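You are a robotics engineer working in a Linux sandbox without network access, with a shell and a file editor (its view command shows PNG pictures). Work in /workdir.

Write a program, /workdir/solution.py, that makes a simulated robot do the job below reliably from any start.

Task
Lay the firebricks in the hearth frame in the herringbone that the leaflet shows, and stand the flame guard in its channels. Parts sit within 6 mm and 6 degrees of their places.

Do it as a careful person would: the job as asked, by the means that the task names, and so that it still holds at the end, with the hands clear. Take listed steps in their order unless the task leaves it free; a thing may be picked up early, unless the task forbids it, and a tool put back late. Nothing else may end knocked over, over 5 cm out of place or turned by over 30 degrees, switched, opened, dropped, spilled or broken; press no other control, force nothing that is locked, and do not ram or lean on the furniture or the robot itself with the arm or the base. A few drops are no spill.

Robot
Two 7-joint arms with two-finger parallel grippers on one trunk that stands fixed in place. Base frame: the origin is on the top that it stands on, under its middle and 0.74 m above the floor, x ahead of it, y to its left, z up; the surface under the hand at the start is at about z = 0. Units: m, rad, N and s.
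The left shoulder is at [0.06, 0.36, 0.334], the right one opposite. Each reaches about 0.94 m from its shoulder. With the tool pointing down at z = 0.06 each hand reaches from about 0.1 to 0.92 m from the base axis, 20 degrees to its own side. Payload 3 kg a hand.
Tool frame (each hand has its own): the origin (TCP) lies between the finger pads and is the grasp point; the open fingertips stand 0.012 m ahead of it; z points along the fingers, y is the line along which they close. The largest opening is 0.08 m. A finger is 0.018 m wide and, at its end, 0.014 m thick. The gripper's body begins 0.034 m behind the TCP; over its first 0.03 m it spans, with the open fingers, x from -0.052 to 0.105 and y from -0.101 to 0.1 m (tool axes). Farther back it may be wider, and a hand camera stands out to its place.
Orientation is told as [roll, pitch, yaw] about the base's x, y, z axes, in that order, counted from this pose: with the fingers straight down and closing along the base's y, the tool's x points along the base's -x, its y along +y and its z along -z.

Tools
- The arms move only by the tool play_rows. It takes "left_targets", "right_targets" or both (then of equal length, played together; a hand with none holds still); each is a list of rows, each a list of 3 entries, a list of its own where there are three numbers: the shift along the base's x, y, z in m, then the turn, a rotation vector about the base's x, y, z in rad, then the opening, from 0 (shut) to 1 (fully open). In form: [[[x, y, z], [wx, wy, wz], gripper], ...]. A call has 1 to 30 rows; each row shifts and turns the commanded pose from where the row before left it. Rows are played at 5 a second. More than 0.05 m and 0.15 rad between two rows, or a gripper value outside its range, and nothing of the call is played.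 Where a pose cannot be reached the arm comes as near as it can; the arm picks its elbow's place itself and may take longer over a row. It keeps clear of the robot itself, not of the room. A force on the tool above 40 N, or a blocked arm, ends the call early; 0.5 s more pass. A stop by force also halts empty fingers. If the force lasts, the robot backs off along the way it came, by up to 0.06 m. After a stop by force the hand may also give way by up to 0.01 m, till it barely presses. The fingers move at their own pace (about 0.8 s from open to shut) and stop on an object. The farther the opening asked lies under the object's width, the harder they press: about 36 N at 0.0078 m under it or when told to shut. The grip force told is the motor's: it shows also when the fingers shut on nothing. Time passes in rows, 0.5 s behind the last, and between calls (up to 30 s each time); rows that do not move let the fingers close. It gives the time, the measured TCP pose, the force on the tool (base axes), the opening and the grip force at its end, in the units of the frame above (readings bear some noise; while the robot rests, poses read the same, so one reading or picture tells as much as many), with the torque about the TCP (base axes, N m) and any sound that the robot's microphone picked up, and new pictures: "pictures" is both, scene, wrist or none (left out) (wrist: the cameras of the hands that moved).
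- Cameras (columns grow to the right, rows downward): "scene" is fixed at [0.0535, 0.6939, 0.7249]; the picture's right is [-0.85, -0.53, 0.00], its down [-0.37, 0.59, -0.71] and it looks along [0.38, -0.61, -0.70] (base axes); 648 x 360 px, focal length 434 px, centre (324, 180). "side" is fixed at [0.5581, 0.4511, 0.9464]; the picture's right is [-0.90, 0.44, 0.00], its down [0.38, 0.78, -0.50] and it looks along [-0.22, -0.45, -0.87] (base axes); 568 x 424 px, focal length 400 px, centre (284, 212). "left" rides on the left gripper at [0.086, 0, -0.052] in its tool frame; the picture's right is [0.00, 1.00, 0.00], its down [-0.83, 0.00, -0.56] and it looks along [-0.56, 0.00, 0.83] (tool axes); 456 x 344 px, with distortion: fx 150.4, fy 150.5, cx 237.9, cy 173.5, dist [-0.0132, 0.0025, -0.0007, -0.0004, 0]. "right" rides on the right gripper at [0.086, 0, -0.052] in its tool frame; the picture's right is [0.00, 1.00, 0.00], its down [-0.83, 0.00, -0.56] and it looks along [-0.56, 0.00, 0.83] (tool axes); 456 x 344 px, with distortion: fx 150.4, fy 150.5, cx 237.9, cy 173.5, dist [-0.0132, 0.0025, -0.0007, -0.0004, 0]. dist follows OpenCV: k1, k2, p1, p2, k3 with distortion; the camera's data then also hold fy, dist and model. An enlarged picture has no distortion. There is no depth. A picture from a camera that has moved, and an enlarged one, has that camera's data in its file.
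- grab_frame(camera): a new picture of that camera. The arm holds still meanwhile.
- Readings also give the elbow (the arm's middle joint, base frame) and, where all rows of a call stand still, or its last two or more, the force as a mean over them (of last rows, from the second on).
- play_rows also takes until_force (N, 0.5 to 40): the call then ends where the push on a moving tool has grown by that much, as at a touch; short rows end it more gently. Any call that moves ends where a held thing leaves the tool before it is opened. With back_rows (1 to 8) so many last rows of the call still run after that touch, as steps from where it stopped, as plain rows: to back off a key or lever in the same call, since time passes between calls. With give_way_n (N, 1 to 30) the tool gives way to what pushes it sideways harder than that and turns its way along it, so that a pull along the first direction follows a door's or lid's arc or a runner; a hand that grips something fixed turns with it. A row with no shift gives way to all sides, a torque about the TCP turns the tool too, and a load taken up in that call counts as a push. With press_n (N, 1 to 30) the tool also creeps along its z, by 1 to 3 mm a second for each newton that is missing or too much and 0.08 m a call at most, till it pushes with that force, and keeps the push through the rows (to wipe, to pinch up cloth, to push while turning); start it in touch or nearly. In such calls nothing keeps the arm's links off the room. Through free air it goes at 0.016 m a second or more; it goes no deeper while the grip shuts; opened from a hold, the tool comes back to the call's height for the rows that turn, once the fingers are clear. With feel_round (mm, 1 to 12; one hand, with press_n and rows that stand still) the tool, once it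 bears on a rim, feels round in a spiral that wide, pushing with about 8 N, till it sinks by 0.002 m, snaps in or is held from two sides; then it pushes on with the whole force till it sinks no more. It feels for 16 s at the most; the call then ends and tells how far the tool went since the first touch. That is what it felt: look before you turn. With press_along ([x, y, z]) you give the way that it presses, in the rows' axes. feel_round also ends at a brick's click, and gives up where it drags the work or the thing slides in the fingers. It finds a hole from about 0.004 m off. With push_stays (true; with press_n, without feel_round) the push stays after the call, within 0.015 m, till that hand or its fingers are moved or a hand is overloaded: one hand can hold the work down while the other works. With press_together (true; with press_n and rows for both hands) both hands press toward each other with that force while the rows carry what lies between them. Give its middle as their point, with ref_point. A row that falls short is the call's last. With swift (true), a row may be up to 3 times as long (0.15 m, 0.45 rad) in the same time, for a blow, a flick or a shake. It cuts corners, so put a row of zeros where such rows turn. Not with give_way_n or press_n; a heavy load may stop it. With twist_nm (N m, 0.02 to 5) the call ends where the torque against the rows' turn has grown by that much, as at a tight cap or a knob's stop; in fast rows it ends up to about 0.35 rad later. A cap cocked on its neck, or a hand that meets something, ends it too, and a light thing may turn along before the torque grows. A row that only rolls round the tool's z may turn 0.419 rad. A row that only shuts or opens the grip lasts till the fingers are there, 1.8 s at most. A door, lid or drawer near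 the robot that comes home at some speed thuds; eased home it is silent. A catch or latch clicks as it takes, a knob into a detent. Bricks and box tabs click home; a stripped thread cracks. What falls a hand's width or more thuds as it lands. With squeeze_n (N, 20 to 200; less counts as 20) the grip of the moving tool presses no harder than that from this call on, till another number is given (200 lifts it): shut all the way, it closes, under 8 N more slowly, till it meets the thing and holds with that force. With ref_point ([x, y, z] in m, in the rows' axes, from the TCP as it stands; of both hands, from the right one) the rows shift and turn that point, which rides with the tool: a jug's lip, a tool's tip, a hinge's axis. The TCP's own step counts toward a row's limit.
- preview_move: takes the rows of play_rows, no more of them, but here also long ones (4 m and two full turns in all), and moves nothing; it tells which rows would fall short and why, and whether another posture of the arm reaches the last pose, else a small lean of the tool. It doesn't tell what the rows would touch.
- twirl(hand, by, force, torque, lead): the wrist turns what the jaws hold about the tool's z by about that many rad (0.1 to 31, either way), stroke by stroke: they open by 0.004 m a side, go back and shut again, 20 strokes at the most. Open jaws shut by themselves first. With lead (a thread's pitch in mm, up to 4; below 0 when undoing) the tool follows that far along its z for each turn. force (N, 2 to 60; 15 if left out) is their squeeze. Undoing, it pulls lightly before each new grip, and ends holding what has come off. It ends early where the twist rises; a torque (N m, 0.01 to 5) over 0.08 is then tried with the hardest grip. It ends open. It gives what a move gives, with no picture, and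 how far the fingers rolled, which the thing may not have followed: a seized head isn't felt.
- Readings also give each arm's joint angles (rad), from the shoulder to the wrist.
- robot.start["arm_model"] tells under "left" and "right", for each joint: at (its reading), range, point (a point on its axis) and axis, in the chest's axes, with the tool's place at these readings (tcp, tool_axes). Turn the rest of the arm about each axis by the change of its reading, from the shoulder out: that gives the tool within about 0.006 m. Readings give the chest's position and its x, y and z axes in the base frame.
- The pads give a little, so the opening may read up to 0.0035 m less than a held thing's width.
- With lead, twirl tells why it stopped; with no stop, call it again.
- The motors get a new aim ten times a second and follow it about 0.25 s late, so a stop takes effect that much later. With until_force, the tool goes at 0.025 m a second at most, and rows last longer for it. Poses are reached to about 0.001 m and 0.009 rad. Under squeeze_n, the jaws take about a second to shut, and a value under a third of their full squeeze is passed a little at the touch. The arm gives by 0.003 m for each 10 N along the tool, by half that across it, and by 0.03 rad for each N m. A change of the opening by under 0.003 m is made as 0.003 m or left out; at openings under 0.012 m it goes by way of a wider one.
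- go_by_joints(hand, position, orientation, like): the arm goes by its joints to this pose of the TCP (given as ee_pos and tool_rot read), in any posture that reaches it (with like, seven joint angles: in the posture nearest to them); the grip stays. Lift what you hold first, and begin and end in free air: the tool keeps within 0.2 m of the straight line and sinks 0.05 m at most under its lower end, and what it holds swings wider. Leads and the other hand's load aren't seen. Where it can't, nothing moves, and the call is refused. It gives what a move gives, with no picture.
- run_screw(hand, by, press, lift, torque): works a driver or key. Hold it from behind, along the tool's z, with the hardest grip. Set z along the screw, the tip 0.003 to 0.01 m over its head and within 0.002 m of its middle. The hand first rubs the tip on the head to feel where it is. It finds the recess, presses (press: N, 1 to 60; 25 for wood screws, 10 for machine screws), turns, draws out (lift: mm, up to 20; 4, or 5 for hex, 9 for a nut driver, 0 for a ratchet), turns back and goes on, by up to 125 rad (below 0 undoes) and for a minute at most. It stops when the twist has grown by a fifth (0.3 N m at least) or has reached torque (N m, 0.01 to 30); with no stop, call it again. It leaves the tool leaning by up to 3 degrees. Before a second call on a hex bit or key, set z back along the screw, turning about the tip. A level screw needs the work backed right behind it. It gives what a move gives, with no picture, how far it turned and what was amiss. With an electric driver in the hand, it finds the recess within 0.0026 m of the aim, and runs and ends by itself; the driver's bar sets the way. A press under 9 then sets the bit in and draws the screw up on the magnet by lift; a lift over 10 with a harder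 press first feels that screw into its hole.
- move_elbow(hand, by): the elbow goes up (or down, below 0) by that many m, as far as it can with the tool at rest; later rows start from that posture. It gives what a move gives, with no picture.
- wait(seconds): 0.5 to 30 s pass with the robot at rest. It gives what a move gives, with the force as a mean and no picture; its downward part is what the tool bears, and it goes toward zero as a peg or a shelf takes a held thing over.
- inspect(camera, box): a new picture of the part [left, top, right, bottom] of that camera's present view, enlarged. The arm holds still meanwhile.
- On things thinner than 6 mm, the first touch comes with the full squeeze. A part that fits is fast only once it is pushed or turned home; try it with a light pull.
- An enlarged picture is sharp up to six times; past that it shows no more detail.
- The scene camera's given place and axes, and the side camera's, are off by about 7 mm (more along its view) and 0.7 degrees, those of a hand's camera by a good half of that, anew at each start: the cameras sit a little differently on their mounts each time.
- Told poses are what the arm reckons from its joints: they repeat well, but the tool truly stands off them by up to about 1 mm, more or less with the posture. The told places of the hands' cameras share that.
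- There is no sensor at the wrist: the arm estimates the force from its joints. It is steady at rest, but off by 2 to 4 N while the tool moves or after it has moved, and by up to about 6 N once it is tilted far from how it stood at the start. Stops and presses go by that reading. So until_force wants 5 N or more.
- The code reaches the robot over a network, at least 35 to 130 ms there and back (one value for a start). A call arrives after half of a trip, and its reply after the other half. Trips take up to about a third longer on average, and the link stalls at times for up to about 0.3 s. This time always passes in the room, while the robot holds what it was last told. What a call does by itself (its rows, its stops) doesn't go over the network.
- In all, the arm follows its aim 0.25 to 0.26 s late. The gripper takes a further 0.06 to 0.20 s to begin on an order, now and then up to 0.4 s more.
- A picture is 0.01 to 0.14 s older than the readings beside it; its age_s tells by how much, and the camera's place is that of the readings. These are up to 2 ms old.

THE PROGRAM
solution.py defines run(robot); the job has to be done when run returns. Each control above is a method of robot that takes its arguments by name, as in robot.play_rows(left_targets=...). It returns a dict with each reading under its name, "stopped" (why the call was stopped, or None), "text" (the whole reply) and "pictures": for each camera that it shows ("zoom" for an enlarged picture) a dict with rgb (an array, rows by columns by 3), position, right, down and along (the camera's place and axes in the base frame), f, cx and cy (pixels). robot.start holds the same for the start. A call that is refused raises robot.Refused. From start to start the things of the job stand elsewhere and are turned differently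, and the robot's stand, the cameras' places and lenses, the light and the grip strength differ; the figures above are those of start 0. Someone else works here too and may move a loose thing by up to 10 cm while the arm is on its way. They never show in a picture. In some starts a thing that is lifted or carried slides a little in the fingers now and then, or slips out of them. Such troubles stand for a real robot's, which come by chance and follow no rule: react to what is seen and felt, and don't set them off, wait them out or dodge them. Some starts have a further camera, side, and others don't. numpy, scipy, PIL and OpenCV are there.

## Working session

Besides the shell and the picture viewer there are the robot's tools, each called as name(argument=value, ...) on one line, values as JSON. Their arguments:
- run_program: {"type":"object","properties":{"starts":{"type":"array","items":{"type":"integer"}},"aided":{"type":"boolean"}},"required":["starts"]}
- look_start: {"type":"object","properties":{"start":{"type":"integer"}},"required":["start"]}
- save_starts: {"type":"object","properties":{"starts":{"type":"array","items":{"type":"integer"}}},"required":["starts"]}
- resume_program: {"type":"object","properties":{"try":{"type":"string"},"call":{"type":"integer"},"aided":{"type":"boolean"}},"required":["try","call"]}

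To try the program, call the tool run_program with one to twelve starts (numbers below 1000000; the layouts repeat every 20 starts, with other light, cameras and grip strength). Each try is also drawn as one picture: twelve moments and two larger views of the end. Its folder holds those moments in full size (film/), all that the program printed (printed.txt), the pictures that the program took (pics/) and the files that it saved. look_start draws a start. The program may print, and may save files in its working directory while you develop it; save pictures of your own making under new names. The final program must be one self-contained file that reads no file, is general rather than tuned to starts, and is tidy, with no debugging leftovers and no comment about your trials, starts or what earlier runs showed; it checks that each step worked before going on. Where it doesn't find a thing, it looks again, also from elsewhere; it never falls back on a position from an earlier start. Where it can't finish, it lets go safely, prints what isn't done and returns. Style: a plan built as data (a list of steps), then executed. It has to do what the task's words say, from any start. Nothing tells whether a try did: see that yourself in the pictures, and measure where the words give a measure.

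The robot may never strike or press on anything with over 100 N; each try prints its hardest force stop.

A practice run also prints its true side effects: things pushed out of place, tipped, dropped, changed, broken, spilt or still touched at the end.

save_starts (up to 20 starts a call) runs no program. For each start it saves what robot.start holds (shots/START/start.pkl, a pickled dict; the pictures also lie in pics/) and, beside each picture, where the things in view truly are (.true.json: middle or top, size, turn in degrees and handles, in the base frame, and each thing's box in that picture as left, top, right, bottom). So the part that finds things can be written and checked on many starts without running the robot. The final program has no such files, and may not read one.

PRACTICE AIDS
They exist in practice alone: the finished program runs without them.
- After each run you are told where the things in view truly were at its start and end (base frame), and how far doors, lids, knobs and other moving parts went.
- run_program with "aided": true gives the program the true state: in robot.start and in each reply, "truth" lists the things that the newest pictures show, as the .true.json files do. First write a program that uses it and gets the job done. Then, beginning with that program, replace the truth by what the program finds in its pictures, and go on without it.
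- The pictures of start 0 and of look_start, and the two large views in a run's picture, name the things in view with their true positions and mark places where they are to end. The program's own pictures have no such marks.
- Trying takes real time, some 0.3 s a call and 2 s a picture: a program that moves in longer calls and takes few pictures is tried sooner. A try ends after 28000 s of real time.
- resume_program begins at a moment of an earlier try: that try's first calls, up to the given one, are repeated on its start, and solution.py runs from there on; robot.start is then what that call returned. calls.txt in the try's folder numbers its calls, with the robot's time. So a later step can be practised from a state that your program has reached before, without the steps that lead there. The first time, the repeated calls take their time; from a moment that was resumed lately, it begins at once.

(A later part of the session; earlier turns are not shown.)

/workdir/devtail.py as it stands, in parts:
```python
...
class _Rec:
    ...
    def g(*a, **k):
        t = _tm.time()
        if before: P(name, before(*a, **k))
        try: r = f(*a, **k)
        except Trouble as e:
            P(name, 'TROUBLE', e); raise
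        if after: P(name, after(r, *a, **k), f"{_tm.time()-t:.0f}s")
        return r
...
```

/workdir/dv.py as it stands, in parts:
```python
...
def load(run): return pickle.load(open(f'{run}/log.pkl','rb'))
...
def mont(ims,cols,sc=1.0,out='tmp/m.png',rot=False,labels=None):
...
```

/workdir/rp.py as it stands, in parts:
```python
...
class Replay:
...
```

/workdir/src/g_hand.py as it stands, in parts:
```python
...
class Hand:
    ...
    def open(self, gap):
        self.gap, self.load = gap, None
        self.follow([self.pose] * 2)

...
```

```bash
cd /workdir && cat build.py ed.py hooks.py devtail.py rp.py dv.py tmp/t27.py; ls runs | tail -20
```

```text
import glob,sys
src=''.join(open(f).read() for f in sorted(glob.glob('/workdir/src/*.py')))
def dev(): return src+'\n_HOOKS = '+repr(open('/workdir/hooks.py').read())+'\n'+open('/workdir/devtail.py').read()
if __name__=='__main__':
    s=src if 'final' in sys.argv else dev(); compile(s,'s','exec'); open('/workdir/solution.py','w').write(s); print(len(s.split('\n')),'lines')
def sub(f,a,b):
    f='/workdir/'+(f if '/' in f or f.endswith('.py') and not f[1]=='_' else 'src/'+f)
    s=open(f).read(); assert s.count(a)==1,(f,a[:60],s.count(a)); open(f,'w').write(s.replace(a,b))
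def between(f,a,b,new):
    f='/workdir/src/'+f; s=open(f).read(); i=s.index(a); j=s.index(b,i+1) if b else len(s); open(f,'w').write(s[:i]+new+s[j:])
_hook(Survey, 'read_leaflet', lambda r, s: _b(s.scene.leaflet))
_hook(Survey, 'find_frame', lambda r, s: _b(s.scene.frame))
_hook(Survey, 'calibrate', lambda r, s, h: f"{h.side} {h.mount.pose[:3,3]*1000} {turn_between(np.eye(4),h.mount.pose)*1000} {_b(s.scene.frame)} leaflet {_fmt(s.scene.leaflet.pose)} {s.scene.leaflet.match:.2f}")
_hook(Survey, 'find_parts', lambda r, s: f"laid {len(s.scene.laid)} loose {len(s.scene.loose)} wall {s.scene.walls.corners()[:8,1].max():.3f} guard {s.scene.guard and _b(s.scene.guard)}\n" + '\n'.join('      ' + _fmt(b.pose) + f" {b.cells} m{b.match:.2f}" for b in s.scene.loose))
_hook(Survey, 'follow_hearth', lambda r, s, v: _b(s.scene.frame))
_hook(Survey, 'is_seated', lambda r, s, v, p, b: f"{r} off{_fmt(inverse(s.scene.frame.pose @ p.pose) @ b.pose)} {_b(b)}")
_hook(Layer, 'bring')
_hook(Layer, 'lay', before=lambda s, p: f"==== {p}")
_hook(Layer, 'choose', lambda r, s, b, p: r and f"{r[0].side} cost {r[1].cost:.2f} room {s.room_for(r[1])*1000:.1f} brick {_fmt(r[1].at)} tool {_fmt(r[1].tool)} aside {r[1].aside}")
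_hook(Layer, 'take', lambda r, s, h, g: f"opening {h.opening} q{h.joints}")
_hook(Layer, 'check_hold', lambda r, s, h, v: f"tool-in-brick {_fmt(inverse(h.held))} {_b(h.load)}")
_hook(Layer, 'aim', lambda r, s, p: f"{(inverse(s.scene.frame.pose) @ r[0])[:2,3]*1000 - p.centre*1000} free {r[1]}")
_hook(Layer, 'let_in', lambda r, h, a, se, d: f"drop {d*1000:.1f} miss {(h.pose[:3,3]-raised(se,d)[:3,3])*1000} {turn_between(se,h.pose)*1000} F{h.readings[h.side+'_wrist_force']}")
_hook(Layer, 'put_aside', lambda r, s, h: _fmt(h.pose))
_hook(Hand, 'swing', before=lambda h, st: f"{h.side} {h.joints} -> {st[-1]}")


# ==== development wrapper (not part of the final program)
import pickle as _pk, time as _tm, traceback as _tb, functools as _ft
np.set_printoptions(precision=1, suppress=True, linewidth=200)
_D = dict(log=[], truth={}, out=None, job=None, depth=0)
def P(*a):
    print(f"[{len(_D['log'])}]", *a, file=_D['out'], flush=True)
def _slim(r):
    r = dict(r)
    r['pictures'] = {k: {a: b for a, b in p.items() if a != 'rgb'} for k, p in r.get('pictures', {}).items()}
    return r
class _Rec:
    def __init__(s, robot):
        s.r, s.Refused, s.start = robot, robot.Refused, robot.start
    def __getattr__(s, name):
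        def call(**k):
            try: r = getattr(s.r, name)(**k)
            except s.Refused as e:
                _D['log'].append((name, k, str(e))); P('REFUSED', name, e); raise
            _D['log'].append((name, k, _slim(r)))
            if r.get('truth'): _D['truth'] = r['truth']
            if r.get('stopped'): P('STOP', name, r['stopped'])
            t = [l for l in r['text'].split('\n') if l.strip() and not l.startswith(('left_', 'right_', 'clock', 'chest'))]
            if name in ('play_rows', 'go_by_joints') and any(w in r['text'] for w in ('short', 'sound', 'thud', 'click')): P('TEXT', ' '.join(t)[:300])
            return r
        return call
def _fmt(a):
    return f"({a[0,3]*1000:.1f},{a[1,3]*1000:.1f},{a[2,3]*1000:.1f} y{np.degrees(yaw_of(a)):.1f} t{np.degrees(tilt_of(a)):.1f})"
def _err(b):
    T = [t for t in _D['truth'] or [] if 'firebrick' in t['name'] and 'leaflet' not in t['name']] if b.finish == 'clay' else [t for t in _D['truth'] or [] if t['name'] == ('flame guard' if b.shape is GUARD else 'hearth frame')]
    if not T: return ''
    p = apply(b.pose, (0, 0.009, 0.015)) if b.shape is FRAME else b.position
    t = min(T, key=lambda t: np.linalg.norm(p - t['centre']))
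    return f"err{(p - t['centre'])*1000} {wrap(np.degrees(yaw_of(b.pose)) - t['yaw'], 90):.1f}/{np.degrees(tilt_of(b.pose)) - t['tilt']:.1f}"
def _hook(cls, name, after=None, before=None):
    f = getattr(cls, name)
    @_ft.wraps(f)
    def g(*a, **k):
        t = _tm.time()
        if before: P(name, before(*a, **k))
        try: r = f(*a, **k)
        except Trouble as e:
            P(name, 'TROUBLE', e); raise
        if after: P(name, after(r, *a, **k), f"{_tm.time()-t:.0f}s")
        return r
    setattr(cls, name, staticmethod(g) if isinstance(cls.__dict__[name], staticmethod) else g)
def _b(b): return f"{b.cells if b.finish=='clay' else ''}{_fmt(b.pose)} m{b.match:.2f}/{b.seen} {_err(b)}"
exec(_HOOKS)
_run = run
def run(robot):
    _D['out'] = _D['out'] or open('out.txt', 'w'); _D['truth'] = robot.start.get('truth')
    try: _run(_Rec(robot))
    except Exception:
        P(_tb.format_exc()); print('CRASH', _tb.format_exc()[-300:])
    finally:
        if not _D.get('replay'): _pk.dump((robot.start, _D['log']), open('log.pkl', 'wb'))
"""Offline replay: replay(run, upto, cap) runs the dev build on the logged replies."""
import pickle,glob,cv2,numpy as np,sys,os,io,types
sys.path.insert(0,'/workdir')
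import build,dv
from dv import mont,draw
class Stop(BaseException): pass
class Replay:
    replay=True
    class Refused(Exception): pass
    def __init__(s,run,upto=10**9):
        s.start,s.log=pickle.load(open(f'{run}/log.pkl','rb')); s.k=0; s.upto=upto
        z=sorted(glob.glob(f'{run}/pics/*_zoom.png'),key=lambda f:int(os.path.basename(f).split('_')[0]))
        ks=[k for k,c in enumerate(s.log) if c[0]=='inspect']; s.png=dict(zip(ks,z)); assert len(ks)==len(z),(len(ks),len(z))
    def reply(s,k):
        r=dict(s.log[k][2])
        if k in s.png: r['pictures']={'zoom':dict(r['pictures']['zoom'],rgb=cv2.imread(s.png[k])[...,::-1].copy())}
        return r
    def __getattr__(s,name):
        def call(**kw):
            if s.k>=min(s.upto,len(s.log)): raise Stop()
            n,a,r=s.log[s.k]
            if n!=name: print('DIVERGED at',s.k,n,name); raise Stop()
            s.k+=1
            if isinstance(r,str): raise s.Refused(r)
            return s.reply(s.k-1)
        return call
def module(out=None):
    m=types.ModuleType('sol'); sys.modules['sol']=m; exec(compile(build.dev(),'solution.py','exec'),m.__dict__); m._D['out']=out or io.StringIO(); m._D['replay']=True; dv.G=m.__dict__; return m
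def replay(run,upto=10**9,out=None,setup=None):
    m=module(out); J=m.Job; box={}
    class Job(J):
        def __init__(s,r): J.__init__(s,r); box['job']=s
    m.Job=Job
    if setup: setup(m)
    try: m.run(Replay(run,upto))
    except Stop: pass
    return m,box['job']
def view_at(m,R,k,mount,cast=None):
    """The view of log entry k (an inspect call)."""
    r=R.reply(k); side=R.log[k][1]['camera']; p=r['pictures']['zoom']
    if cast is None: cast=float(np.median(m.redness_of(R.start['pictures'][side]['rgb'])))
    v=m.View(p,cast,mount,m.Correction(),m.Boxes())
    v.hand=(m.finger_boxes(r[side+'_opening']).grown(0.0015)+m.PALM).at(v.told@m.inverse(m.CAMERA)); v.reply=r; v.side=side; return v
import pickle,glob,cv2,numpy as np,time,sys
np.set_printoptions(precision=2,suppress=True,linewidth=200)
def load(run): return pickle.load(open(f'{run}/log.pkl','rb'))
def pics(log,tag): return [p for t,r in log if t==tag for p in r.get('pictures',{}).values()]
def source(g,upto='z'):
    for f in sorted(glob.glob('src/*.py')):
        if f[4]<=upto: exec(compile(open(f).read(),f,'exec'),g)
    globals()['G']=g
def mont(ims,cols,sc=1.0,out='tmp/m.png',rot=False,labels=None):
    o=[]
    for k,i in enumerate(ims):
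        if i.ndim==2: i=np.dstack([i]*3)
        i=np.clip(i,0,255).astype(np.uint8)[...,::-1]
        if rot: i=i[::-1,::-1]
        i=cv2.resize(np.ascontiguousarray(i),None,fx=sc,fy=sc,interpolation=cv2.INTER_CUBIC if sc>1 else cv2.INTER_AREA)
        if labels: cv2.putText(i,str(labels[k]),(3,12),0,0.45,(0,255,255),1)
        o.append(i)
    H=max(i.shape[0] for i in o);W=max(i.shape[1] for i in o)
    M=np.zeros(((len(o)+cols-1)//cols*H,cols*W,3),np.uint8)
    for k,i in enumerate(o): M[k//cols*H:k//cols*H+i.shape[0],k%cols*W:k%cols*W+i.shape[1]]=i
    cv2.imwrite(out,M)
def draw(view,bodies,others=None,sc=1.5,gamma=0.7):
    im=cv2.resize((255*(view.rgb/255)**gamma).astype(np.uint8),None,fx=sc,fy=sc,interpolation=cv2.INTER_CUBIC)
    for b in bodies:
        oth=G['boxes_of'](o for o in bodies if o is not b)+(others if others is not None else G['Boxes']())
        P,n,o=G['edge_samples'](view,b,oth)
        if not len(P): continue
        U=view.project(P)[0]; m,s=G['find_edges'](view,U,n,o,b.finish,2.5)
        for u,ok in zip(U,(np.abs(m)<1.8)&(s>0.15)):
            cv2.circle(im,tuple(np.round(((u+0.5)*sc-0.5)*8).astype(int).tolist()),7,(0,255,0) if ok else (0,80,255),-1,cv2.LINE_AA,3)
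    return im
def undist(p):
    if 'dist' not in p: return p
    K=np.array([[p['f'],0,p['cx']-.5],[0,p['fy'],p['cy']-.5],[0,0,1]]); K2=K.copy(); K2[1,1]=p['f']
    return dict(p,rgb=cv2.undistort(p['rgb'],K,p['dist'],None,K2))
def mkview(p,mount,opening=0.08):
    v=G['View'](undist(p),mount,G['Correction'](),G['Boxes']())
    v.hand=(G['finger_boxes'](opening).grown(0.0015)+G['PALM']).at(v.told@G['inverse'](G['CAMERA'])); return v
TRUTH=pickle.load(open('/workdir/truth20.pkl','rb'))
def true_frame(t): return G['flat_pose'](t['centre'][0],t['centre'][1],0,np.radians(t['yaw']))@G['pose']((0,-0.009,0))

import os
if os.path.exists('/workdir/tmp/m.png'): os.remove('/workdir/tmp/m.png')
import sys; sys.path.insert(0,'.')
from rp import *
from dv import TRUTH
import itertools
m=module(); globals().update({k:v for k,v in m.__dict__.items() if not k.startswith('_')})
R=Replay('runs/012_start9'); J=Job(R); sc=J.scene
for h in J.hands:
    h.resting=next(h.postures(h.rest))
for h in J.hands: J.hands[0].readings[h.side+'_joint angles']=h.resting
n=0
for s in range(20):
    TR={t['name']:t for t in TRUTH[s]}; t=TR.get('firebrick hearth leaflet'); ly=t['centre'][1] if t else -0.05
    sc.leaflet=Body(SHEET,flat_pose(0.545,ly,0),'mirror'); sc.walls=Boxes.spanning((-0.4,1,ly-0.9,ly-0.595,0,1.5))
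    B=[t for t in TRUTH[s] if t['name'].endswith('firebrick')]; out=[]
    for t in B:
        if t['centre'][0]>0.30 and t['centre'][1]>ly-0.42: continue
        b=new_brick(2 if t['name'][0]=='l' else 1,flat_pose(*t['centre'],np.radians(t['yaw'])))
        res={}
        for skew in (0,0.25,0.5):
            best=(np.inf,)
            for turn,along,pitch,sg in itertools.product(half_turns(b),(0,0.03,-0.03) if b.cells==2 else (0,0.012,-0.012),(0,0.4,-0.4),(1,-1) if skew else (1,)):
                T=b.pose@turn@pose((along,0,0.003),(0,0,sg*skew))@pose(turn=(0,pitch,0))@pose((0,0,0.012))@FINGERS_DOWN
                if hand_boxes(0.061+skew*0.038).at(T).gap_to(sc.room)<0.001: continue
                for h in J.hands:
                    e=h.effort(raised(T,0.035),[T])
                    if e<best[0]: best=(e,h.side[0],along,pitch)
                if best[0]<0.8: break
            res[skew]=best
            if best[0]<1.3: break
        if res[0][0]>1.3: out.append(f"{b.cells}{t['centre'][:2]}{t['yaw']:.0f}/{t['tilt']} "+' '.join(f"{k}:{v[0]:.1f}{v[1] if len(v)>1 else ''}" for k,v in res.items()))
    print(s,len(B),' | '.join(out),flush=True)
004_start6
004_start7
004_start8
004_start9
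005_start0
006_start0
007_start0
008_start0
009_start0
010_start1
011_start1
011_start2
011_start4
011_start7
012_start0
012_start1
012_start2
012_start4
012_start7
012_start9
```

View /workdir/start0/pics/000_side.png

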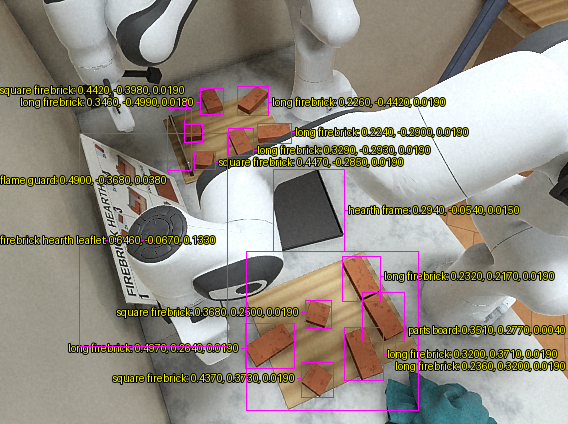

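```bash
cd /workdir && cat > tmp/t29.py <<'E'
import pickle,numpy as np
T=pickle.load(open('truth20.pkl','rb'))
print(sorted({t['name'] for s in range(20) for t in T[s]}))
for s in range(20):
    R={t['name']:t for t in T[s]}
    f=R.get('hearth frame'); g=R.get('flame guard'); l=R.get('firebrick hearth leaflet')
    print(s,'frame',f and (f['centre'],round(f['yaw'])),'guard',g and (g['centre'],round(g['yaw'])),'leaf',l and (l['centre'][:2],round(l['yaw'],1)))
print(T[0][0]); print([t for t in T[0] if 'guard' in t['name']])
E
python tmp/t29.py; for s in 0 1 4 9; do echo == $s; cat runs/012_start$s/printed.txt | cut -c1-200 | tail -12; done
```

```text
['firebrick hearth leaflet', 'flame guard', 'hearth frame', 'long firebrick', 'parts board', 'square firebrick']
0 frame ([0.294, -0.054, 0.015], -101) guard ([0.49, -0.368, 0.038], -93) leaf ([0.646, -0.067], -91.0)
1 frame ([0.388, -0.033, 0.015], 87) guard ([0.51, -0.365, 0.038], -90) leaf ([0.647, -0.048], -90.0)
2 frame ([0.34, -0.091, 0.015], 6) guard ([0.484, -0.391, 0.038], -83) leaf ([0.652, -0.097], -90.0)
3 frame ([0.355, -0.08, 0.015], 176) guard ([0.51, -0.365, 0.038], -90) leaf ([0.646, -0.041], -91.0)
4 frame ([0.378, -0.042, 0.015], -87) guard ([0.493, -0.384, 0.038], -93) leaf ([0.645, -0.066], -91.0)
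5 frame ([0.339, -0.052, 0.015], 7) guard ([0.51, -0.365, 0.038], -90) leaf ([0.641, -0.05], -90.0)
6 frame ([0.338, -0.093, 0.015], 170) guard ([0.494, -0.458, 0.038], -96) leaf ([0.641, -0.1], -90.0)
7 frame ([0.342, -0.042, 0.015], 8) guard ([0.507, -0.375, 0.038], -89) leaf None
8 frame ([0.35, -0.06, 0.015], 98) guard ([0.493, -0.354, 0.038], -87) leaf ([0.641, -0.05], -90.0)
9 frame ([0.349, 0.064, 0.015], -17) guard ([0.51, -0.265, 0.038], -90) leaf ([0.641, 0.05], -90.0)
10 frame ([0.327, -0.034, 0.015], -176) guard ([0.51, -0.365, 0.038], -90) leaf ([0.641, -0.05], -90.0)
11 frame ([0.343, -0.041, 0.015], -85) guard ([0.51, -0.365, 0.038], -90) leaf ([0.641, -0.05], -90.0)
12 frame ([0.351, -0.074, 0.015], -90) guard ([0.509, -0.415, 0.038], -90) leaf ([0.641, -0.1], -90.0)
13 frame ([0.328, -0.034, 0.015], 178) guard ([0.501, -0.364, 0.038], -86) leaf ([0.641, -0.05], -90.0)
14 frame ([0.396, -0.047, 0.015], 178) guard ([0.51, -0.365, 0.038], -90) leaf ([0.641, -0.05], -90.0)
15 frame ([0.291, -0.054, 0.015], -92) guard ([0.499, -0.385, 0.038], -94) leaf ([0.641, -0.05], -90.0)
16 frame ([0.359, -0.038, 0.015], 170) guard ([0.501, -0.365, 0.038], -90) leaf ([0.64, -0.064], -90.0)
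17 frame ([0.382, -0.049, 0.015], 86) guard ([0.502, -0.352, 0.038], -89) leaf ([0.641, -0.05], -90.0)
18 frame ([0.385, -0.105, 0.015], -83) guard ([0.485, -0.401, 0.038], -91) leaf ([0.651, -0.12], -90.0)
19 frame ([0.353, 0.001, 0.015], -17) guard ([0.477, -0.296, 0.038], -90) leaf ([0.641, -0.052], -87.0)
{'name': 'hearth frame', 'centre': [0.294, -0.054, 0.015], 'size': [0.259, 0.227, 0.03], 'yaw': -101.0, 'tilt': 0, 'foot_top_z': [0.0, 0.03], 'box': [273, 169, 344, 251]}
[{'name': 'flame guard', 'centre': [0.49, -0.368, 0.038], 'size': [0.22, 0.003, 0.06], 'yaw': -93.0, 'tilt': 0, 'foot_top_z': [0.008, 0.068], 'box': [167, 108, 191, 170]}]
== 0
lay brick 11: no brick of that kind can be taken
lay brick 11: no brick of that kind can be taken
lay brick 11: no brick of that kind can be taken
lay brick 11: no brick of that kind can be taken
Not done: lay brick 11, lay brick 12, withdraw the hands
== 1
lay brick 7: the left arm finds no way
lay brick 8: the left arm finds no way
CRASH      ~^^^^^^^^^
  File "solution.py", line 1463, in put_aside
    hand.travel([(raised(low, HOVER), [low])])
    ~~~~~~~~~~~^^^^^^^^^^^^^^^^^^^^^^^^^^^^^^^
  File "solution.py", line 1088, in travel
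    raise Trouble(f"the {self.side} arm finds no way")
<run_path>.Trouble: the left arm finds no way

== 4
lay brick 11: there is no room for the fingers
lay brick 11: no brick of that kind can be taken
lay brick 11: no brick of that kind can be taken
lay brick 11: no brick of that kind can be taken
Not done: lay brick 11, lay brick 12, withdraw the hands
== 9
calibrate the left camera: the right hand was stopped: stopped in row 15 (right hand): the arm was blocked (forearm on something outside); the commanded pose is now the measured one
lay brick 1: the brick is not where it was
lay brick 11: no brick of that kind can be taken
lay brick 11: no brick of that kind can be taken
lay brick 11: no brick of that kind can be taken
lay brick 11: no brick of that kind can be taken
Not done: lay brick 11, lay brick 12, withdraw the hands
```

```bash
cd /workdir && ls runs/012_start2 runs/012_start2/film; grep -c . runs/012_start2/out.txt; head -40 runs/012_start2/out.txt | cut -c1-220
```

```text
runs/012_start2:
calls.txt
film
film.png
log.pkl
out.txt
pics
printed.txt
solution.py

runs/012_start2/film:
00_0s.png
01_25s.png
02_58s.png
03_85s.png
04_112s.png
05_143s.png
06_194s.png
07_244s.png
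08_302s.png
09_373s.png
10_492s.png
11_602s.png
208
[6] read_leaflet (558.0,-99.5,0.0 y0.2 t0.0) m0.00/0 err[218.   -8.5 -15. ] -5.8/0.0 4s
[10] find_frame (341.6,-101.4,-1.1 y5.5 t0.0) m1.00/270 err[ 0.7 -1.4 -1.1] -0.5/0.0 4s
[24] calibrate left [  2.7  -0.2 -11.3] [  7.5  -1.1 -10.8] (340.7,-99.3,-0.1 y6.1 t0.0) m1.00/933 err[-0.3  0.6 -0.1] 0.1/0.0 leaflet (558.0,-99.5,0.0 y0.2 t0.0) 0.00 14s
[38] calibrate right [1.6 1.5 0.1] [ 2.9 -3.6  1.7] (341.4,-101.4,-0.3 y5.4 t0.0) m1.00/974 err[ 0.6 -1.4 -0.3] -0.6/0.0 leaflet (557.9,-98.9,0.6 y-0.0 t0.0) 0.99 13s
[54] follow_hearth (341.5,-101.2,-0.5 y5.4 t0.0) m1.00/653 err[ 0.6 -1.2 -0.6] -0.6/0.0 0s
[64] find_parts laid 0 loose 12 wall -0.694 guard (484.0,-390.0,38.0 y96.3 t0.0) m1.10/0 err[0. 1. 0.] -0.7/0.0
      (313.7,-344.9,18.4 y96.6 t0.4) 2 m0.98
      (219.9,-417.9,17.7 y170.0 t1.4) 2 m0.99
      (225.1,-293.9,18.4 y170.6 t0.4) 2 m0.90
      (328.7,-475.8,18.4 y96.6 t0.2) 2 m0.98
      (441.2,-468.7,19.9 y75.2 t2.6) 1 m0.99
      (386.0,-344.2,19.3 y66.1 t1.4) 1 m0.94
      (245.1,236.2,18.6 y0.9 t0.4) 2 m1.00
      (270.4,128.0,19.6 y51.0 t0.2) 2 m1.00
      (344.2,281.4,19.5 y90.2 t1.2) 2 m0.99
      (439.9,241.4,19.8 y10.5 t1.6) 2 m1.00
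      (274.7,314.2,19.0 y74.8 t1.1) 1 m1.00
      (490.0,125.0,19.8 y77.3 t1.9) 1 m1.00 29s
[64] lay ==== the long brick at column 1, row 1
[64] choose left cost 0.00 room 13.5 brick (439.9,241.4,19.8 y10.5 t1.6) tool (0.0,0.0,15.0 y180.0 t0.0) aside 0 0s
[74] check_hold tool-in-brick (-0.2,-0.3,14.2 y179.9 t0.2) 2(440.8,241.8,53.7 y10.9 t0.7) m1.00/310 err[ 0.8  0.8 -1.3] 0.9/0.7 0s
[74] take opening 0.0482 q[ 0.2  0.2  0.1  2.7 -0.1  0.2  0.6] 12s
[76] STOP play_rows stopped in row 19 (left hand): the held thing left the tool; the commanded pose is now the measured one
[76] bring TROUBLE the left hand was stopped: stopped in row 19 (left hand): the held thing left the tool; the commanded pose is now the measured one
[76] lay TROUBLE the left hand was stopped: stopped in row 19 (left hand): the held thing left the tool; the commanded pose is now the measured one
[84] find_frame (342.0,-101.0,-1.0 y5.4 t0.0) m1.00/267 err[ 1.2 -1.1 -1. ] -0.6/0.0 6s
[100] follow_hearth (341.4,-101.2,-0.5 y5.4 t0.1) m1.00/647 err[ 0.6 -1.2 -0.5] -0.6/0.1 0s
[110] find_parts laid 0 loose 12 wall -0.694 guard (484.0,-390.0,38.0 y96.3 t0.0) m1.10/0 err[0. 1. 0.] -0.7/0.0
      (313.8,-345.4,18.6 y96.6 t1.2) 2 m0.95
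      (225.5,-294.4,18.4 y170.7 t0.5) 2 m0.92
      (220.2,-417.8,17.7 y170.2 t3.9) 2 m0.99
      (329.0,-476.2,19.2 y96.5 t0.9) 2 m1.00
      (441.6,-468.3,19.3 y73.7 t1.7) 1 m1.00
      (385.6,-344.2,19.8 y66.6 t3.6) 1 m0.93
      (245.4,236.0,17.9 y0.7 t4.8) 2 m1.00
      (270.6,128.4,19.6 y51.1 t1.4) 2 m1.00
      (344.1,281.8,19.7 y90.2 t1.3) 2 m0.99
      (274.9,315.4,18.6 y74.5 t2.2) 1 m1.00
      (490.2,126.2,19.8 y76.6 t1.6) 1 m1.00
      (318.8,-69.2,14.6 y6.6 t0.9) 2 m0.97 22s
```

```bash
cd /workdir && ls runs/012_start2/pics | tail -5; ls tmp | head -80; ls runs/00[1-9]* -d; cat > tmp/t30.py <<'E'
import sys; sys.path.insert(0,'.')
from rp import *
R=Replay('runs/012_start2')
ks=sorted(R.png)
ims=[cv2.imread(R.png[k])[...,::-1] for k in ks[-2:]+ks[18:22]]
mont(ims,3,1.0)
print([i.shape for i in ims])
E
python tmp/t30.py
```

```text
558_zoom.png
570_zoom.json
570_zoom.png
571_zoom.json
571_zoom.png
cal.pkl
m2.png
probe1.py
probe2.py
t1.py
t10.py
t11.py
t12.py
t13.py
t14.py
t15.py
t16.py
t17.py
t18.py
t19.py
t2.py
t20.py
t21.py
t22.py
t23.py
t24.py
t25.py
t26.py
t27.py
t28.py
t29.py
t3.py
t4.py
t5.py
t6.py
t7.py
t8.py
t9.py
runs/002_start1
runs/003_start0
runs/004_start1
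runs/004_start10
runs/004_start2
runs/004_start3
runs/004_start4
runs/004_start5
runs/004_start6
runs/004_start7
runs/004_start8
runs/004_start9
runs/005_start0
runs/006_start0
runs/007_start0
runs/008_start0
runs/009_start0
[(347, 456, 3), (347, 456, 3), (347, 456, 3), (347, 456, 3), (347, 456, 3), (347, 456, 3)]
```

View /workdir/tmp/m.png

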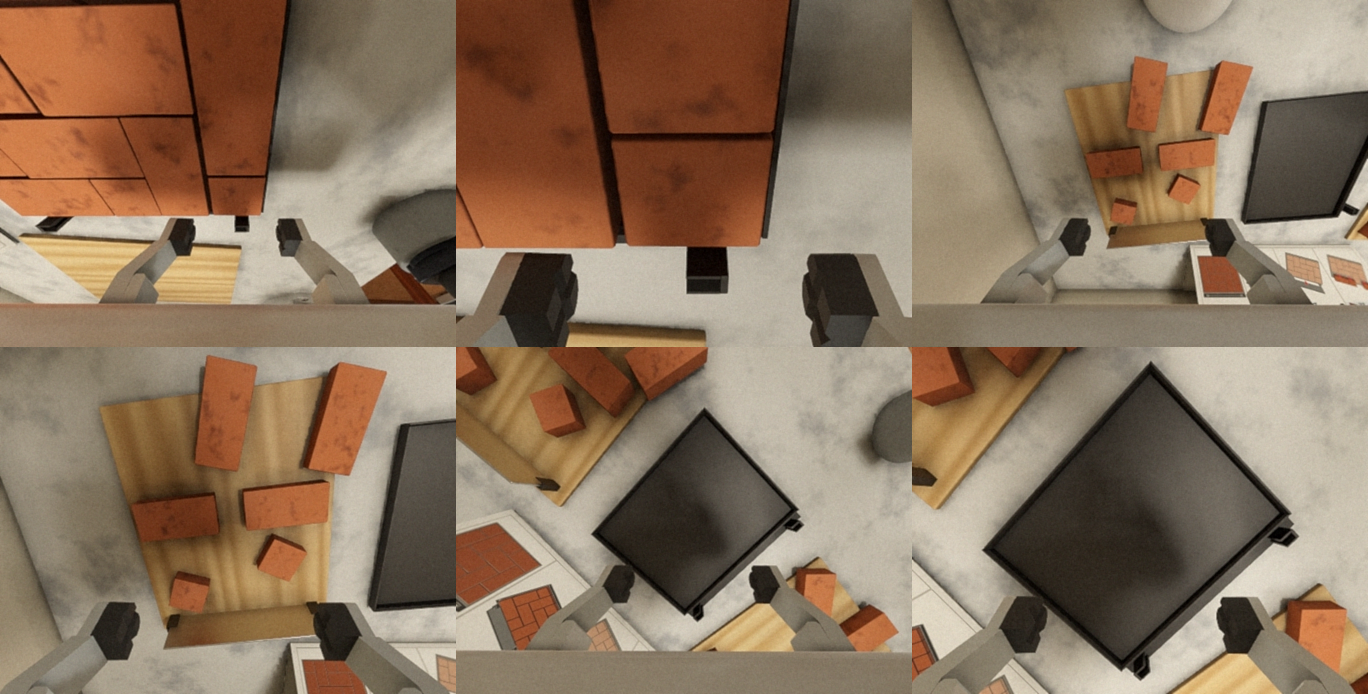

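View /workdir/runs/012_start2/film.png

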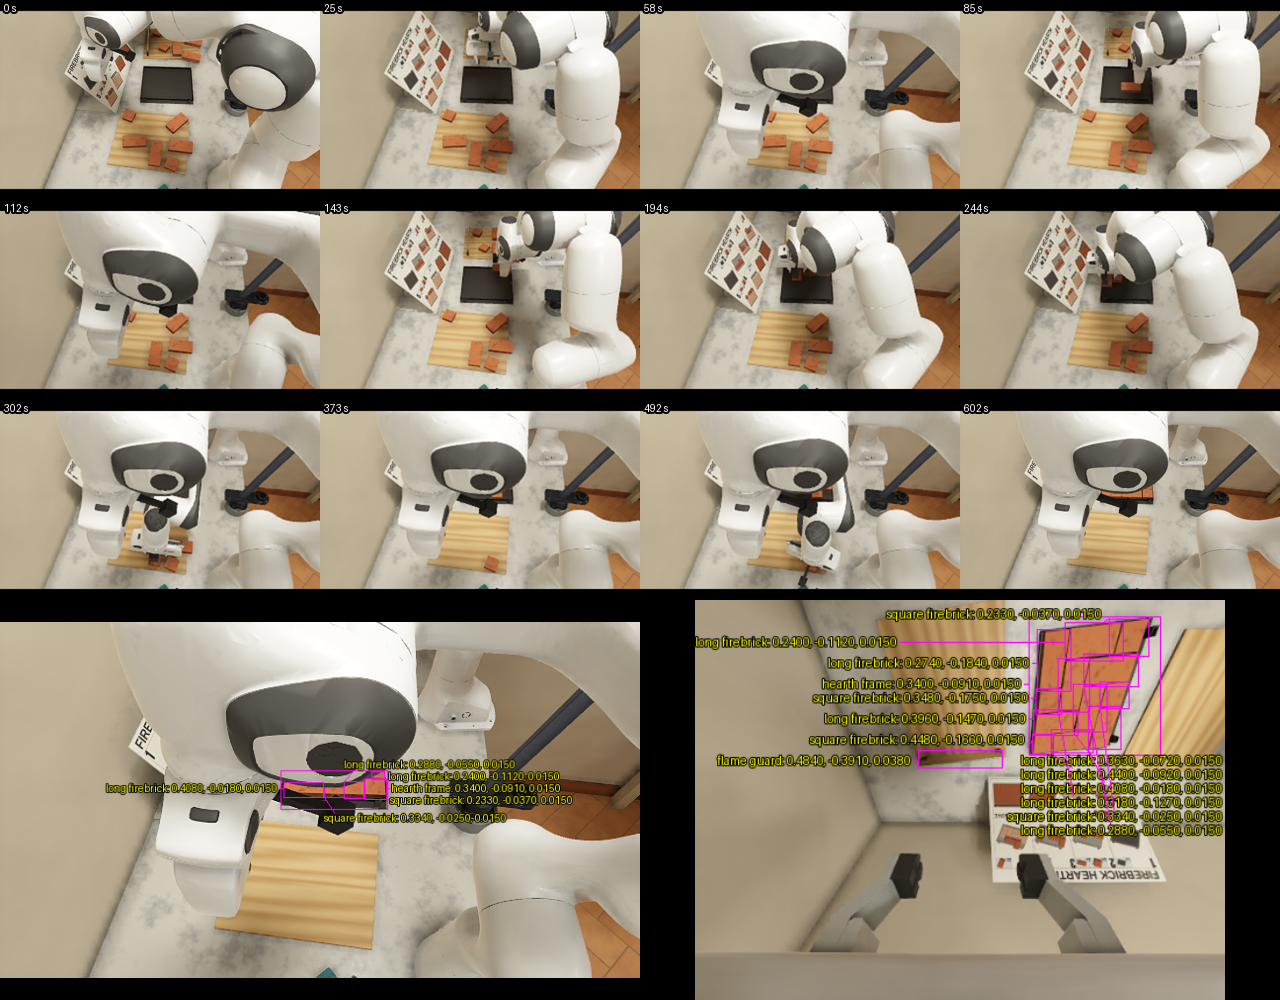

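```bash
cd /workdir && grep -h "check_hold" runs/01[12]_start*/out.txt | awk '{print $4,$5,$6}' | python3 -c "
import sys,re
prev=None
for l in sys.stdin:
    v=[float(x) for x in re.findall(r'-?\d+\.\d+',l)]
    if len(v)==5:
        if prev and (abs(v[2]-14.5)>1.5 or abs(v[0]-round(v[0]/6)*6)>1.5 or 1.5<v[4]<10): print(v)
        prev=v
" | head -40; grep -h "STOP" runs/01[12]_start*/out.txt | cut -c1-150; grep -h "wall" runs/012_start*/out.txt | cut -c1-120
```

```text
[-0.6, 1.0, 18.7, -179.9, 0.4]
[-15.5, 0.1, 15.1, 179.7, 0.3]
[-15.5, 1.0, 15.0, 179.8, 0.3]
[0.9, 0.3, 16.1, 179.7, 0.4]
[15.2, 0.8, 15.4, -180.0, 0.2]
[15.8, 0.3, 14.7, 179.8, 0.4]
[-12.1, 0.3, 16.1, -179.6, 0.4]
[1.6, -0.4, 15.3, -179.8, 0.8]
[-1.9, -0.1, 13.7, 179.7, 1.4]
[-0.7, -0.8, 16.1, -179.7, 0.2]
[-19.6, 0.7, 13.9, -179.9, 23.0]
[-20.4, 1.4, 14.5, -179.8, 23.0]
[1.8, 0.6, 21.6, -179.4, 0.3]
[2.1, 0.6, 21.8, -179.5, 1.0]
[-2.6, 0.6, 20.5, -179.6, 1.8]
[-2.8, 0.3, 20.4, -179.7, 1.7]
[32.3, 0.5, 14.6, -179.8, 11.9]
[32.3, -0.9, 13.8, -180.0, 13.1]
[-1.0, -0.8, 16.1, -179.6, 0.6]
[-0.4, -0.2, 16.3, -179.9, 0.4]
[-0.2, -0.1, 16.3, -179.9, 0.4]
[15.1, -0.6, 16.3, 179.5, 0.1]
[15.0, -0.3, 15.6, 179.3, 0.4]
[-33.2, -0.5, 15.3, 179.5, 11.7]
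[-33.0, -1.4, 16.0, 179.7, 11.2]
[15.1, -0.8, 14.3, 179.7, 0.9]
[14.0, 0.1, 14.4, 179.7, 0.9]
[-4.1, -0.0, 15.2, -180.0, 11.0]
[12.2, -0.4, 14.4, -179.2, 3.8]
[11.2, -0.4, 15.1, -179.3, 2.5]
[82] STOP play_rows stopped in row 11 (left hand): the force on the tool changed by as much as was asked; the commanded pose now lies on the row's lin
[134] STOP play_rows stopped in row 10 (left hand): the force on the tool changed by as much as was asked; the commanded pose now lies on the row's li
[186] STOP play_rows stopped in row 11 (left hand): the force on the tool changed by as much as was asked; the commanded pose now lies on the row's li
[239] STOP play_rows stopped in row 11 (left hand): the force on the tool changed by as much as was asked; the commanded pose now lies on the row's li
[78] STOP play_rows stopped in row 11 (left hand): the force on the tool changed by as much as was asked; the commanded pose now lies on the row's lin
[184] STOP play_rows stopped in row 11 (left hand): the force on the tool changed by as much as was asked; the commanded pose now lies on the row's li
[226] STOP play_rows stopped in row 4 (left hand): the held thing left the tool; the commanded pose is now the measured one
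[78] STOP play_rows stopped in row 13 (left hand): the force on the tool changed by as much as was asked; the commanded pose now lies on the row's lin
[182] STOP play_rows stopped in row 11 (right hand): the force on the tool changed by as much as was asked; the commanded pose now lies on the row's l
[230] STOP play_rows stopped in row 11 (right hand): the force on the tool changed by as much as was asked; the commanded pose now lies on the row's l
[278] STOP play_rows stopped in row 10 (right hand): the force on the tool changed by as much as was asked; the commanded pose now lies on the row's l
[327] STOP play_rows stopped in row 10 (right hand): the force on the tool changed by as much as was asked; the commanded pose now lies on the row's l
[270] STOP play_rows stopped in row 11 (left hand): the force on the tool changed by as much as was asked; the commanded pose now lies on the row's li
[318] STOP play_rows stopped in row 11 (left hand): the force on the tool changed by as much as was asked; the commanded pose now lies on the row's li
[76] STOP play_rows stopped in row 19 (left hand): the held thing left the tool; the commanded pose is now the measured one
[12] STOP play_rows stopped in row 15 (right hand): the arm was blocked (forearm on something outside); the commanded pose is now the measured one
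[64] find_parts laid 0 loose 12 wall -0.686 guard (490.0,-372.0,38.0 y87.7 t0.0) m0.96/0 err[ 0. -4.  0.] 0.7/0.0
[380] find_parts laid 10 loose 2 wall -0.686 guard (490.0,-372.0,38.0 y87.7 t0.0) m0.96/0 err[ 0. -4.  0.] 0.7/0.0
[412] find_parts laid 10 loose 2 wall -0.686 guard (490.0,-372.0,38.0 y87.7 t0.0) m0.96/0 err[ 0. -4.  0.] 0.7/0.0
[444] find_parts laid 10 loose 2 wall -0.686 guard (490.0,-372.0,38.0 y87.7 t0.0) m0.96/0 err[ 0. -4.  0.] 0.7/0.0
[476] find_parts laid 10 loose 2 wall -0.686 guard (490.0,-372.0,38.0 y87.7 t0.0) m0.96/0 err[ 0. -4.  0.] 0.7/0.0
[64] find_parts laid 0 loose 12 wall -0.686 guard (510.0,-364.0,38.0 y90.2 t0.0) m1.06/0 err[0. 1. 0.] 0.2/0.0
[261] find_parts laid 6 loose 6 wall -0.686 guard (510.0,-364.0,38.0 y90.2 t0.0) m1.06/0 err[0. 1. 0.] 0.2/0.0
[64] find_parts laid 0 loose 12 wall -0.694 guard (484.0,-390.0,38.0 y96.3 t0.0) m1.10/0 err[0. 1. 0.] -0.7/0.0
[110] find_parts laid 0 loose 12 wall -0.694 guard (484.0,-390.0,38.0 y96.3 t0.0) m1.10/0 err[0. 1. 0.] -0.7/0.0
[357] find_parts laid 8 loose 4 wall -0.694 guard (484.0,-390.0,38.0 y96.3 t0.0) m1.10/0 err[0. 1. 0.] -0.7/0.0
[392] find_parts laid 8 loose 4 wall -0.694 guard (484.0,-390.0,38.0 y96.3 t0.0) m1.10/0 err[0. 1. 0.] -0.7/0.0
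[64] find_parts laid 0 loose 12 wall -0.642 guard (492.0,-384.0,38.0 y86.8 t0.0) m0.98/0 err[-1.  0.  0.] -0.2/0.0
[411] find_parts laid 10 loose 2 wall -0.642 guard (492.0,-384.0,38.0 y86.8 t0.0) m0.98/0 err[-1.  0.  0.] -0.2/0.0
[443] find_parts laid 10 loose 2 wall -0.642 guard (492.0,-384.0,38.0 y86.8 t0.0) m0.98/0 err[-1.  0.  0.] -0.2/0.0
[475] find_parts laid 10 loose 2 wall -0.642 guard (492.0,-384.0,38.0 y86.8 t0.0) m0.98/0 err[-1.  0.  0.] -0.2/0.0
[507] find_parts laid 10 loose 2 wall -0.642 guard (492.0,-384.0,38.0 y86.8 t0.0) m0.98/0 err[-1.  0.  0.] -0.2/0.0
[64] find_parts laid 0 loose 12 wall -0.640 guard (506.0,-374.0,38.0 y90.2 t0.0) m1.09/0 err[-1.  1.  0.] -0.8/0.0
[78] find_parts laid 0 loose 12 wall -0.544 guard (508.0,-264.0,38.0 y90.2 t0.0) m1.08/0 err[-2.  1.  0.] 0.2/0.0
[115] find_parts laid 0 loose 12 wall -0.544 guard (508.0,-264.0,38.0 y90.2 t0.0) m1.08/0 err[-2.  1.  0.] 0.2/0.0
[451] find_parts laid 10 loose 2 wall -0.544 guard (508.0,-264.0,38.0 y90.2 t0.0) m1.08/0 err[-2.  1.  0.] 0.2/0.0
[483] find_parts laid 10 loose 2 wall -0.544 guard (508.0,-264.0,38.0 y90.2 t0.0) m1.08/0 err[-2.  1.  0.] 0.2/0.0
[515] find_parts laid 10 loose 2 wall -0.544 guard (508.0,-264.0,38.0 y90.2 t0.0) m1.08/0 err[-2.  1.  0.] 0.2/0.0
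[547] find_parts laid 10 loose 2 wall -0.544 guard (508.0,-264.0,38.0 y90.2 t0.0) m1.08/0 err[-2.  1.  0.] 0.2/0.0
```

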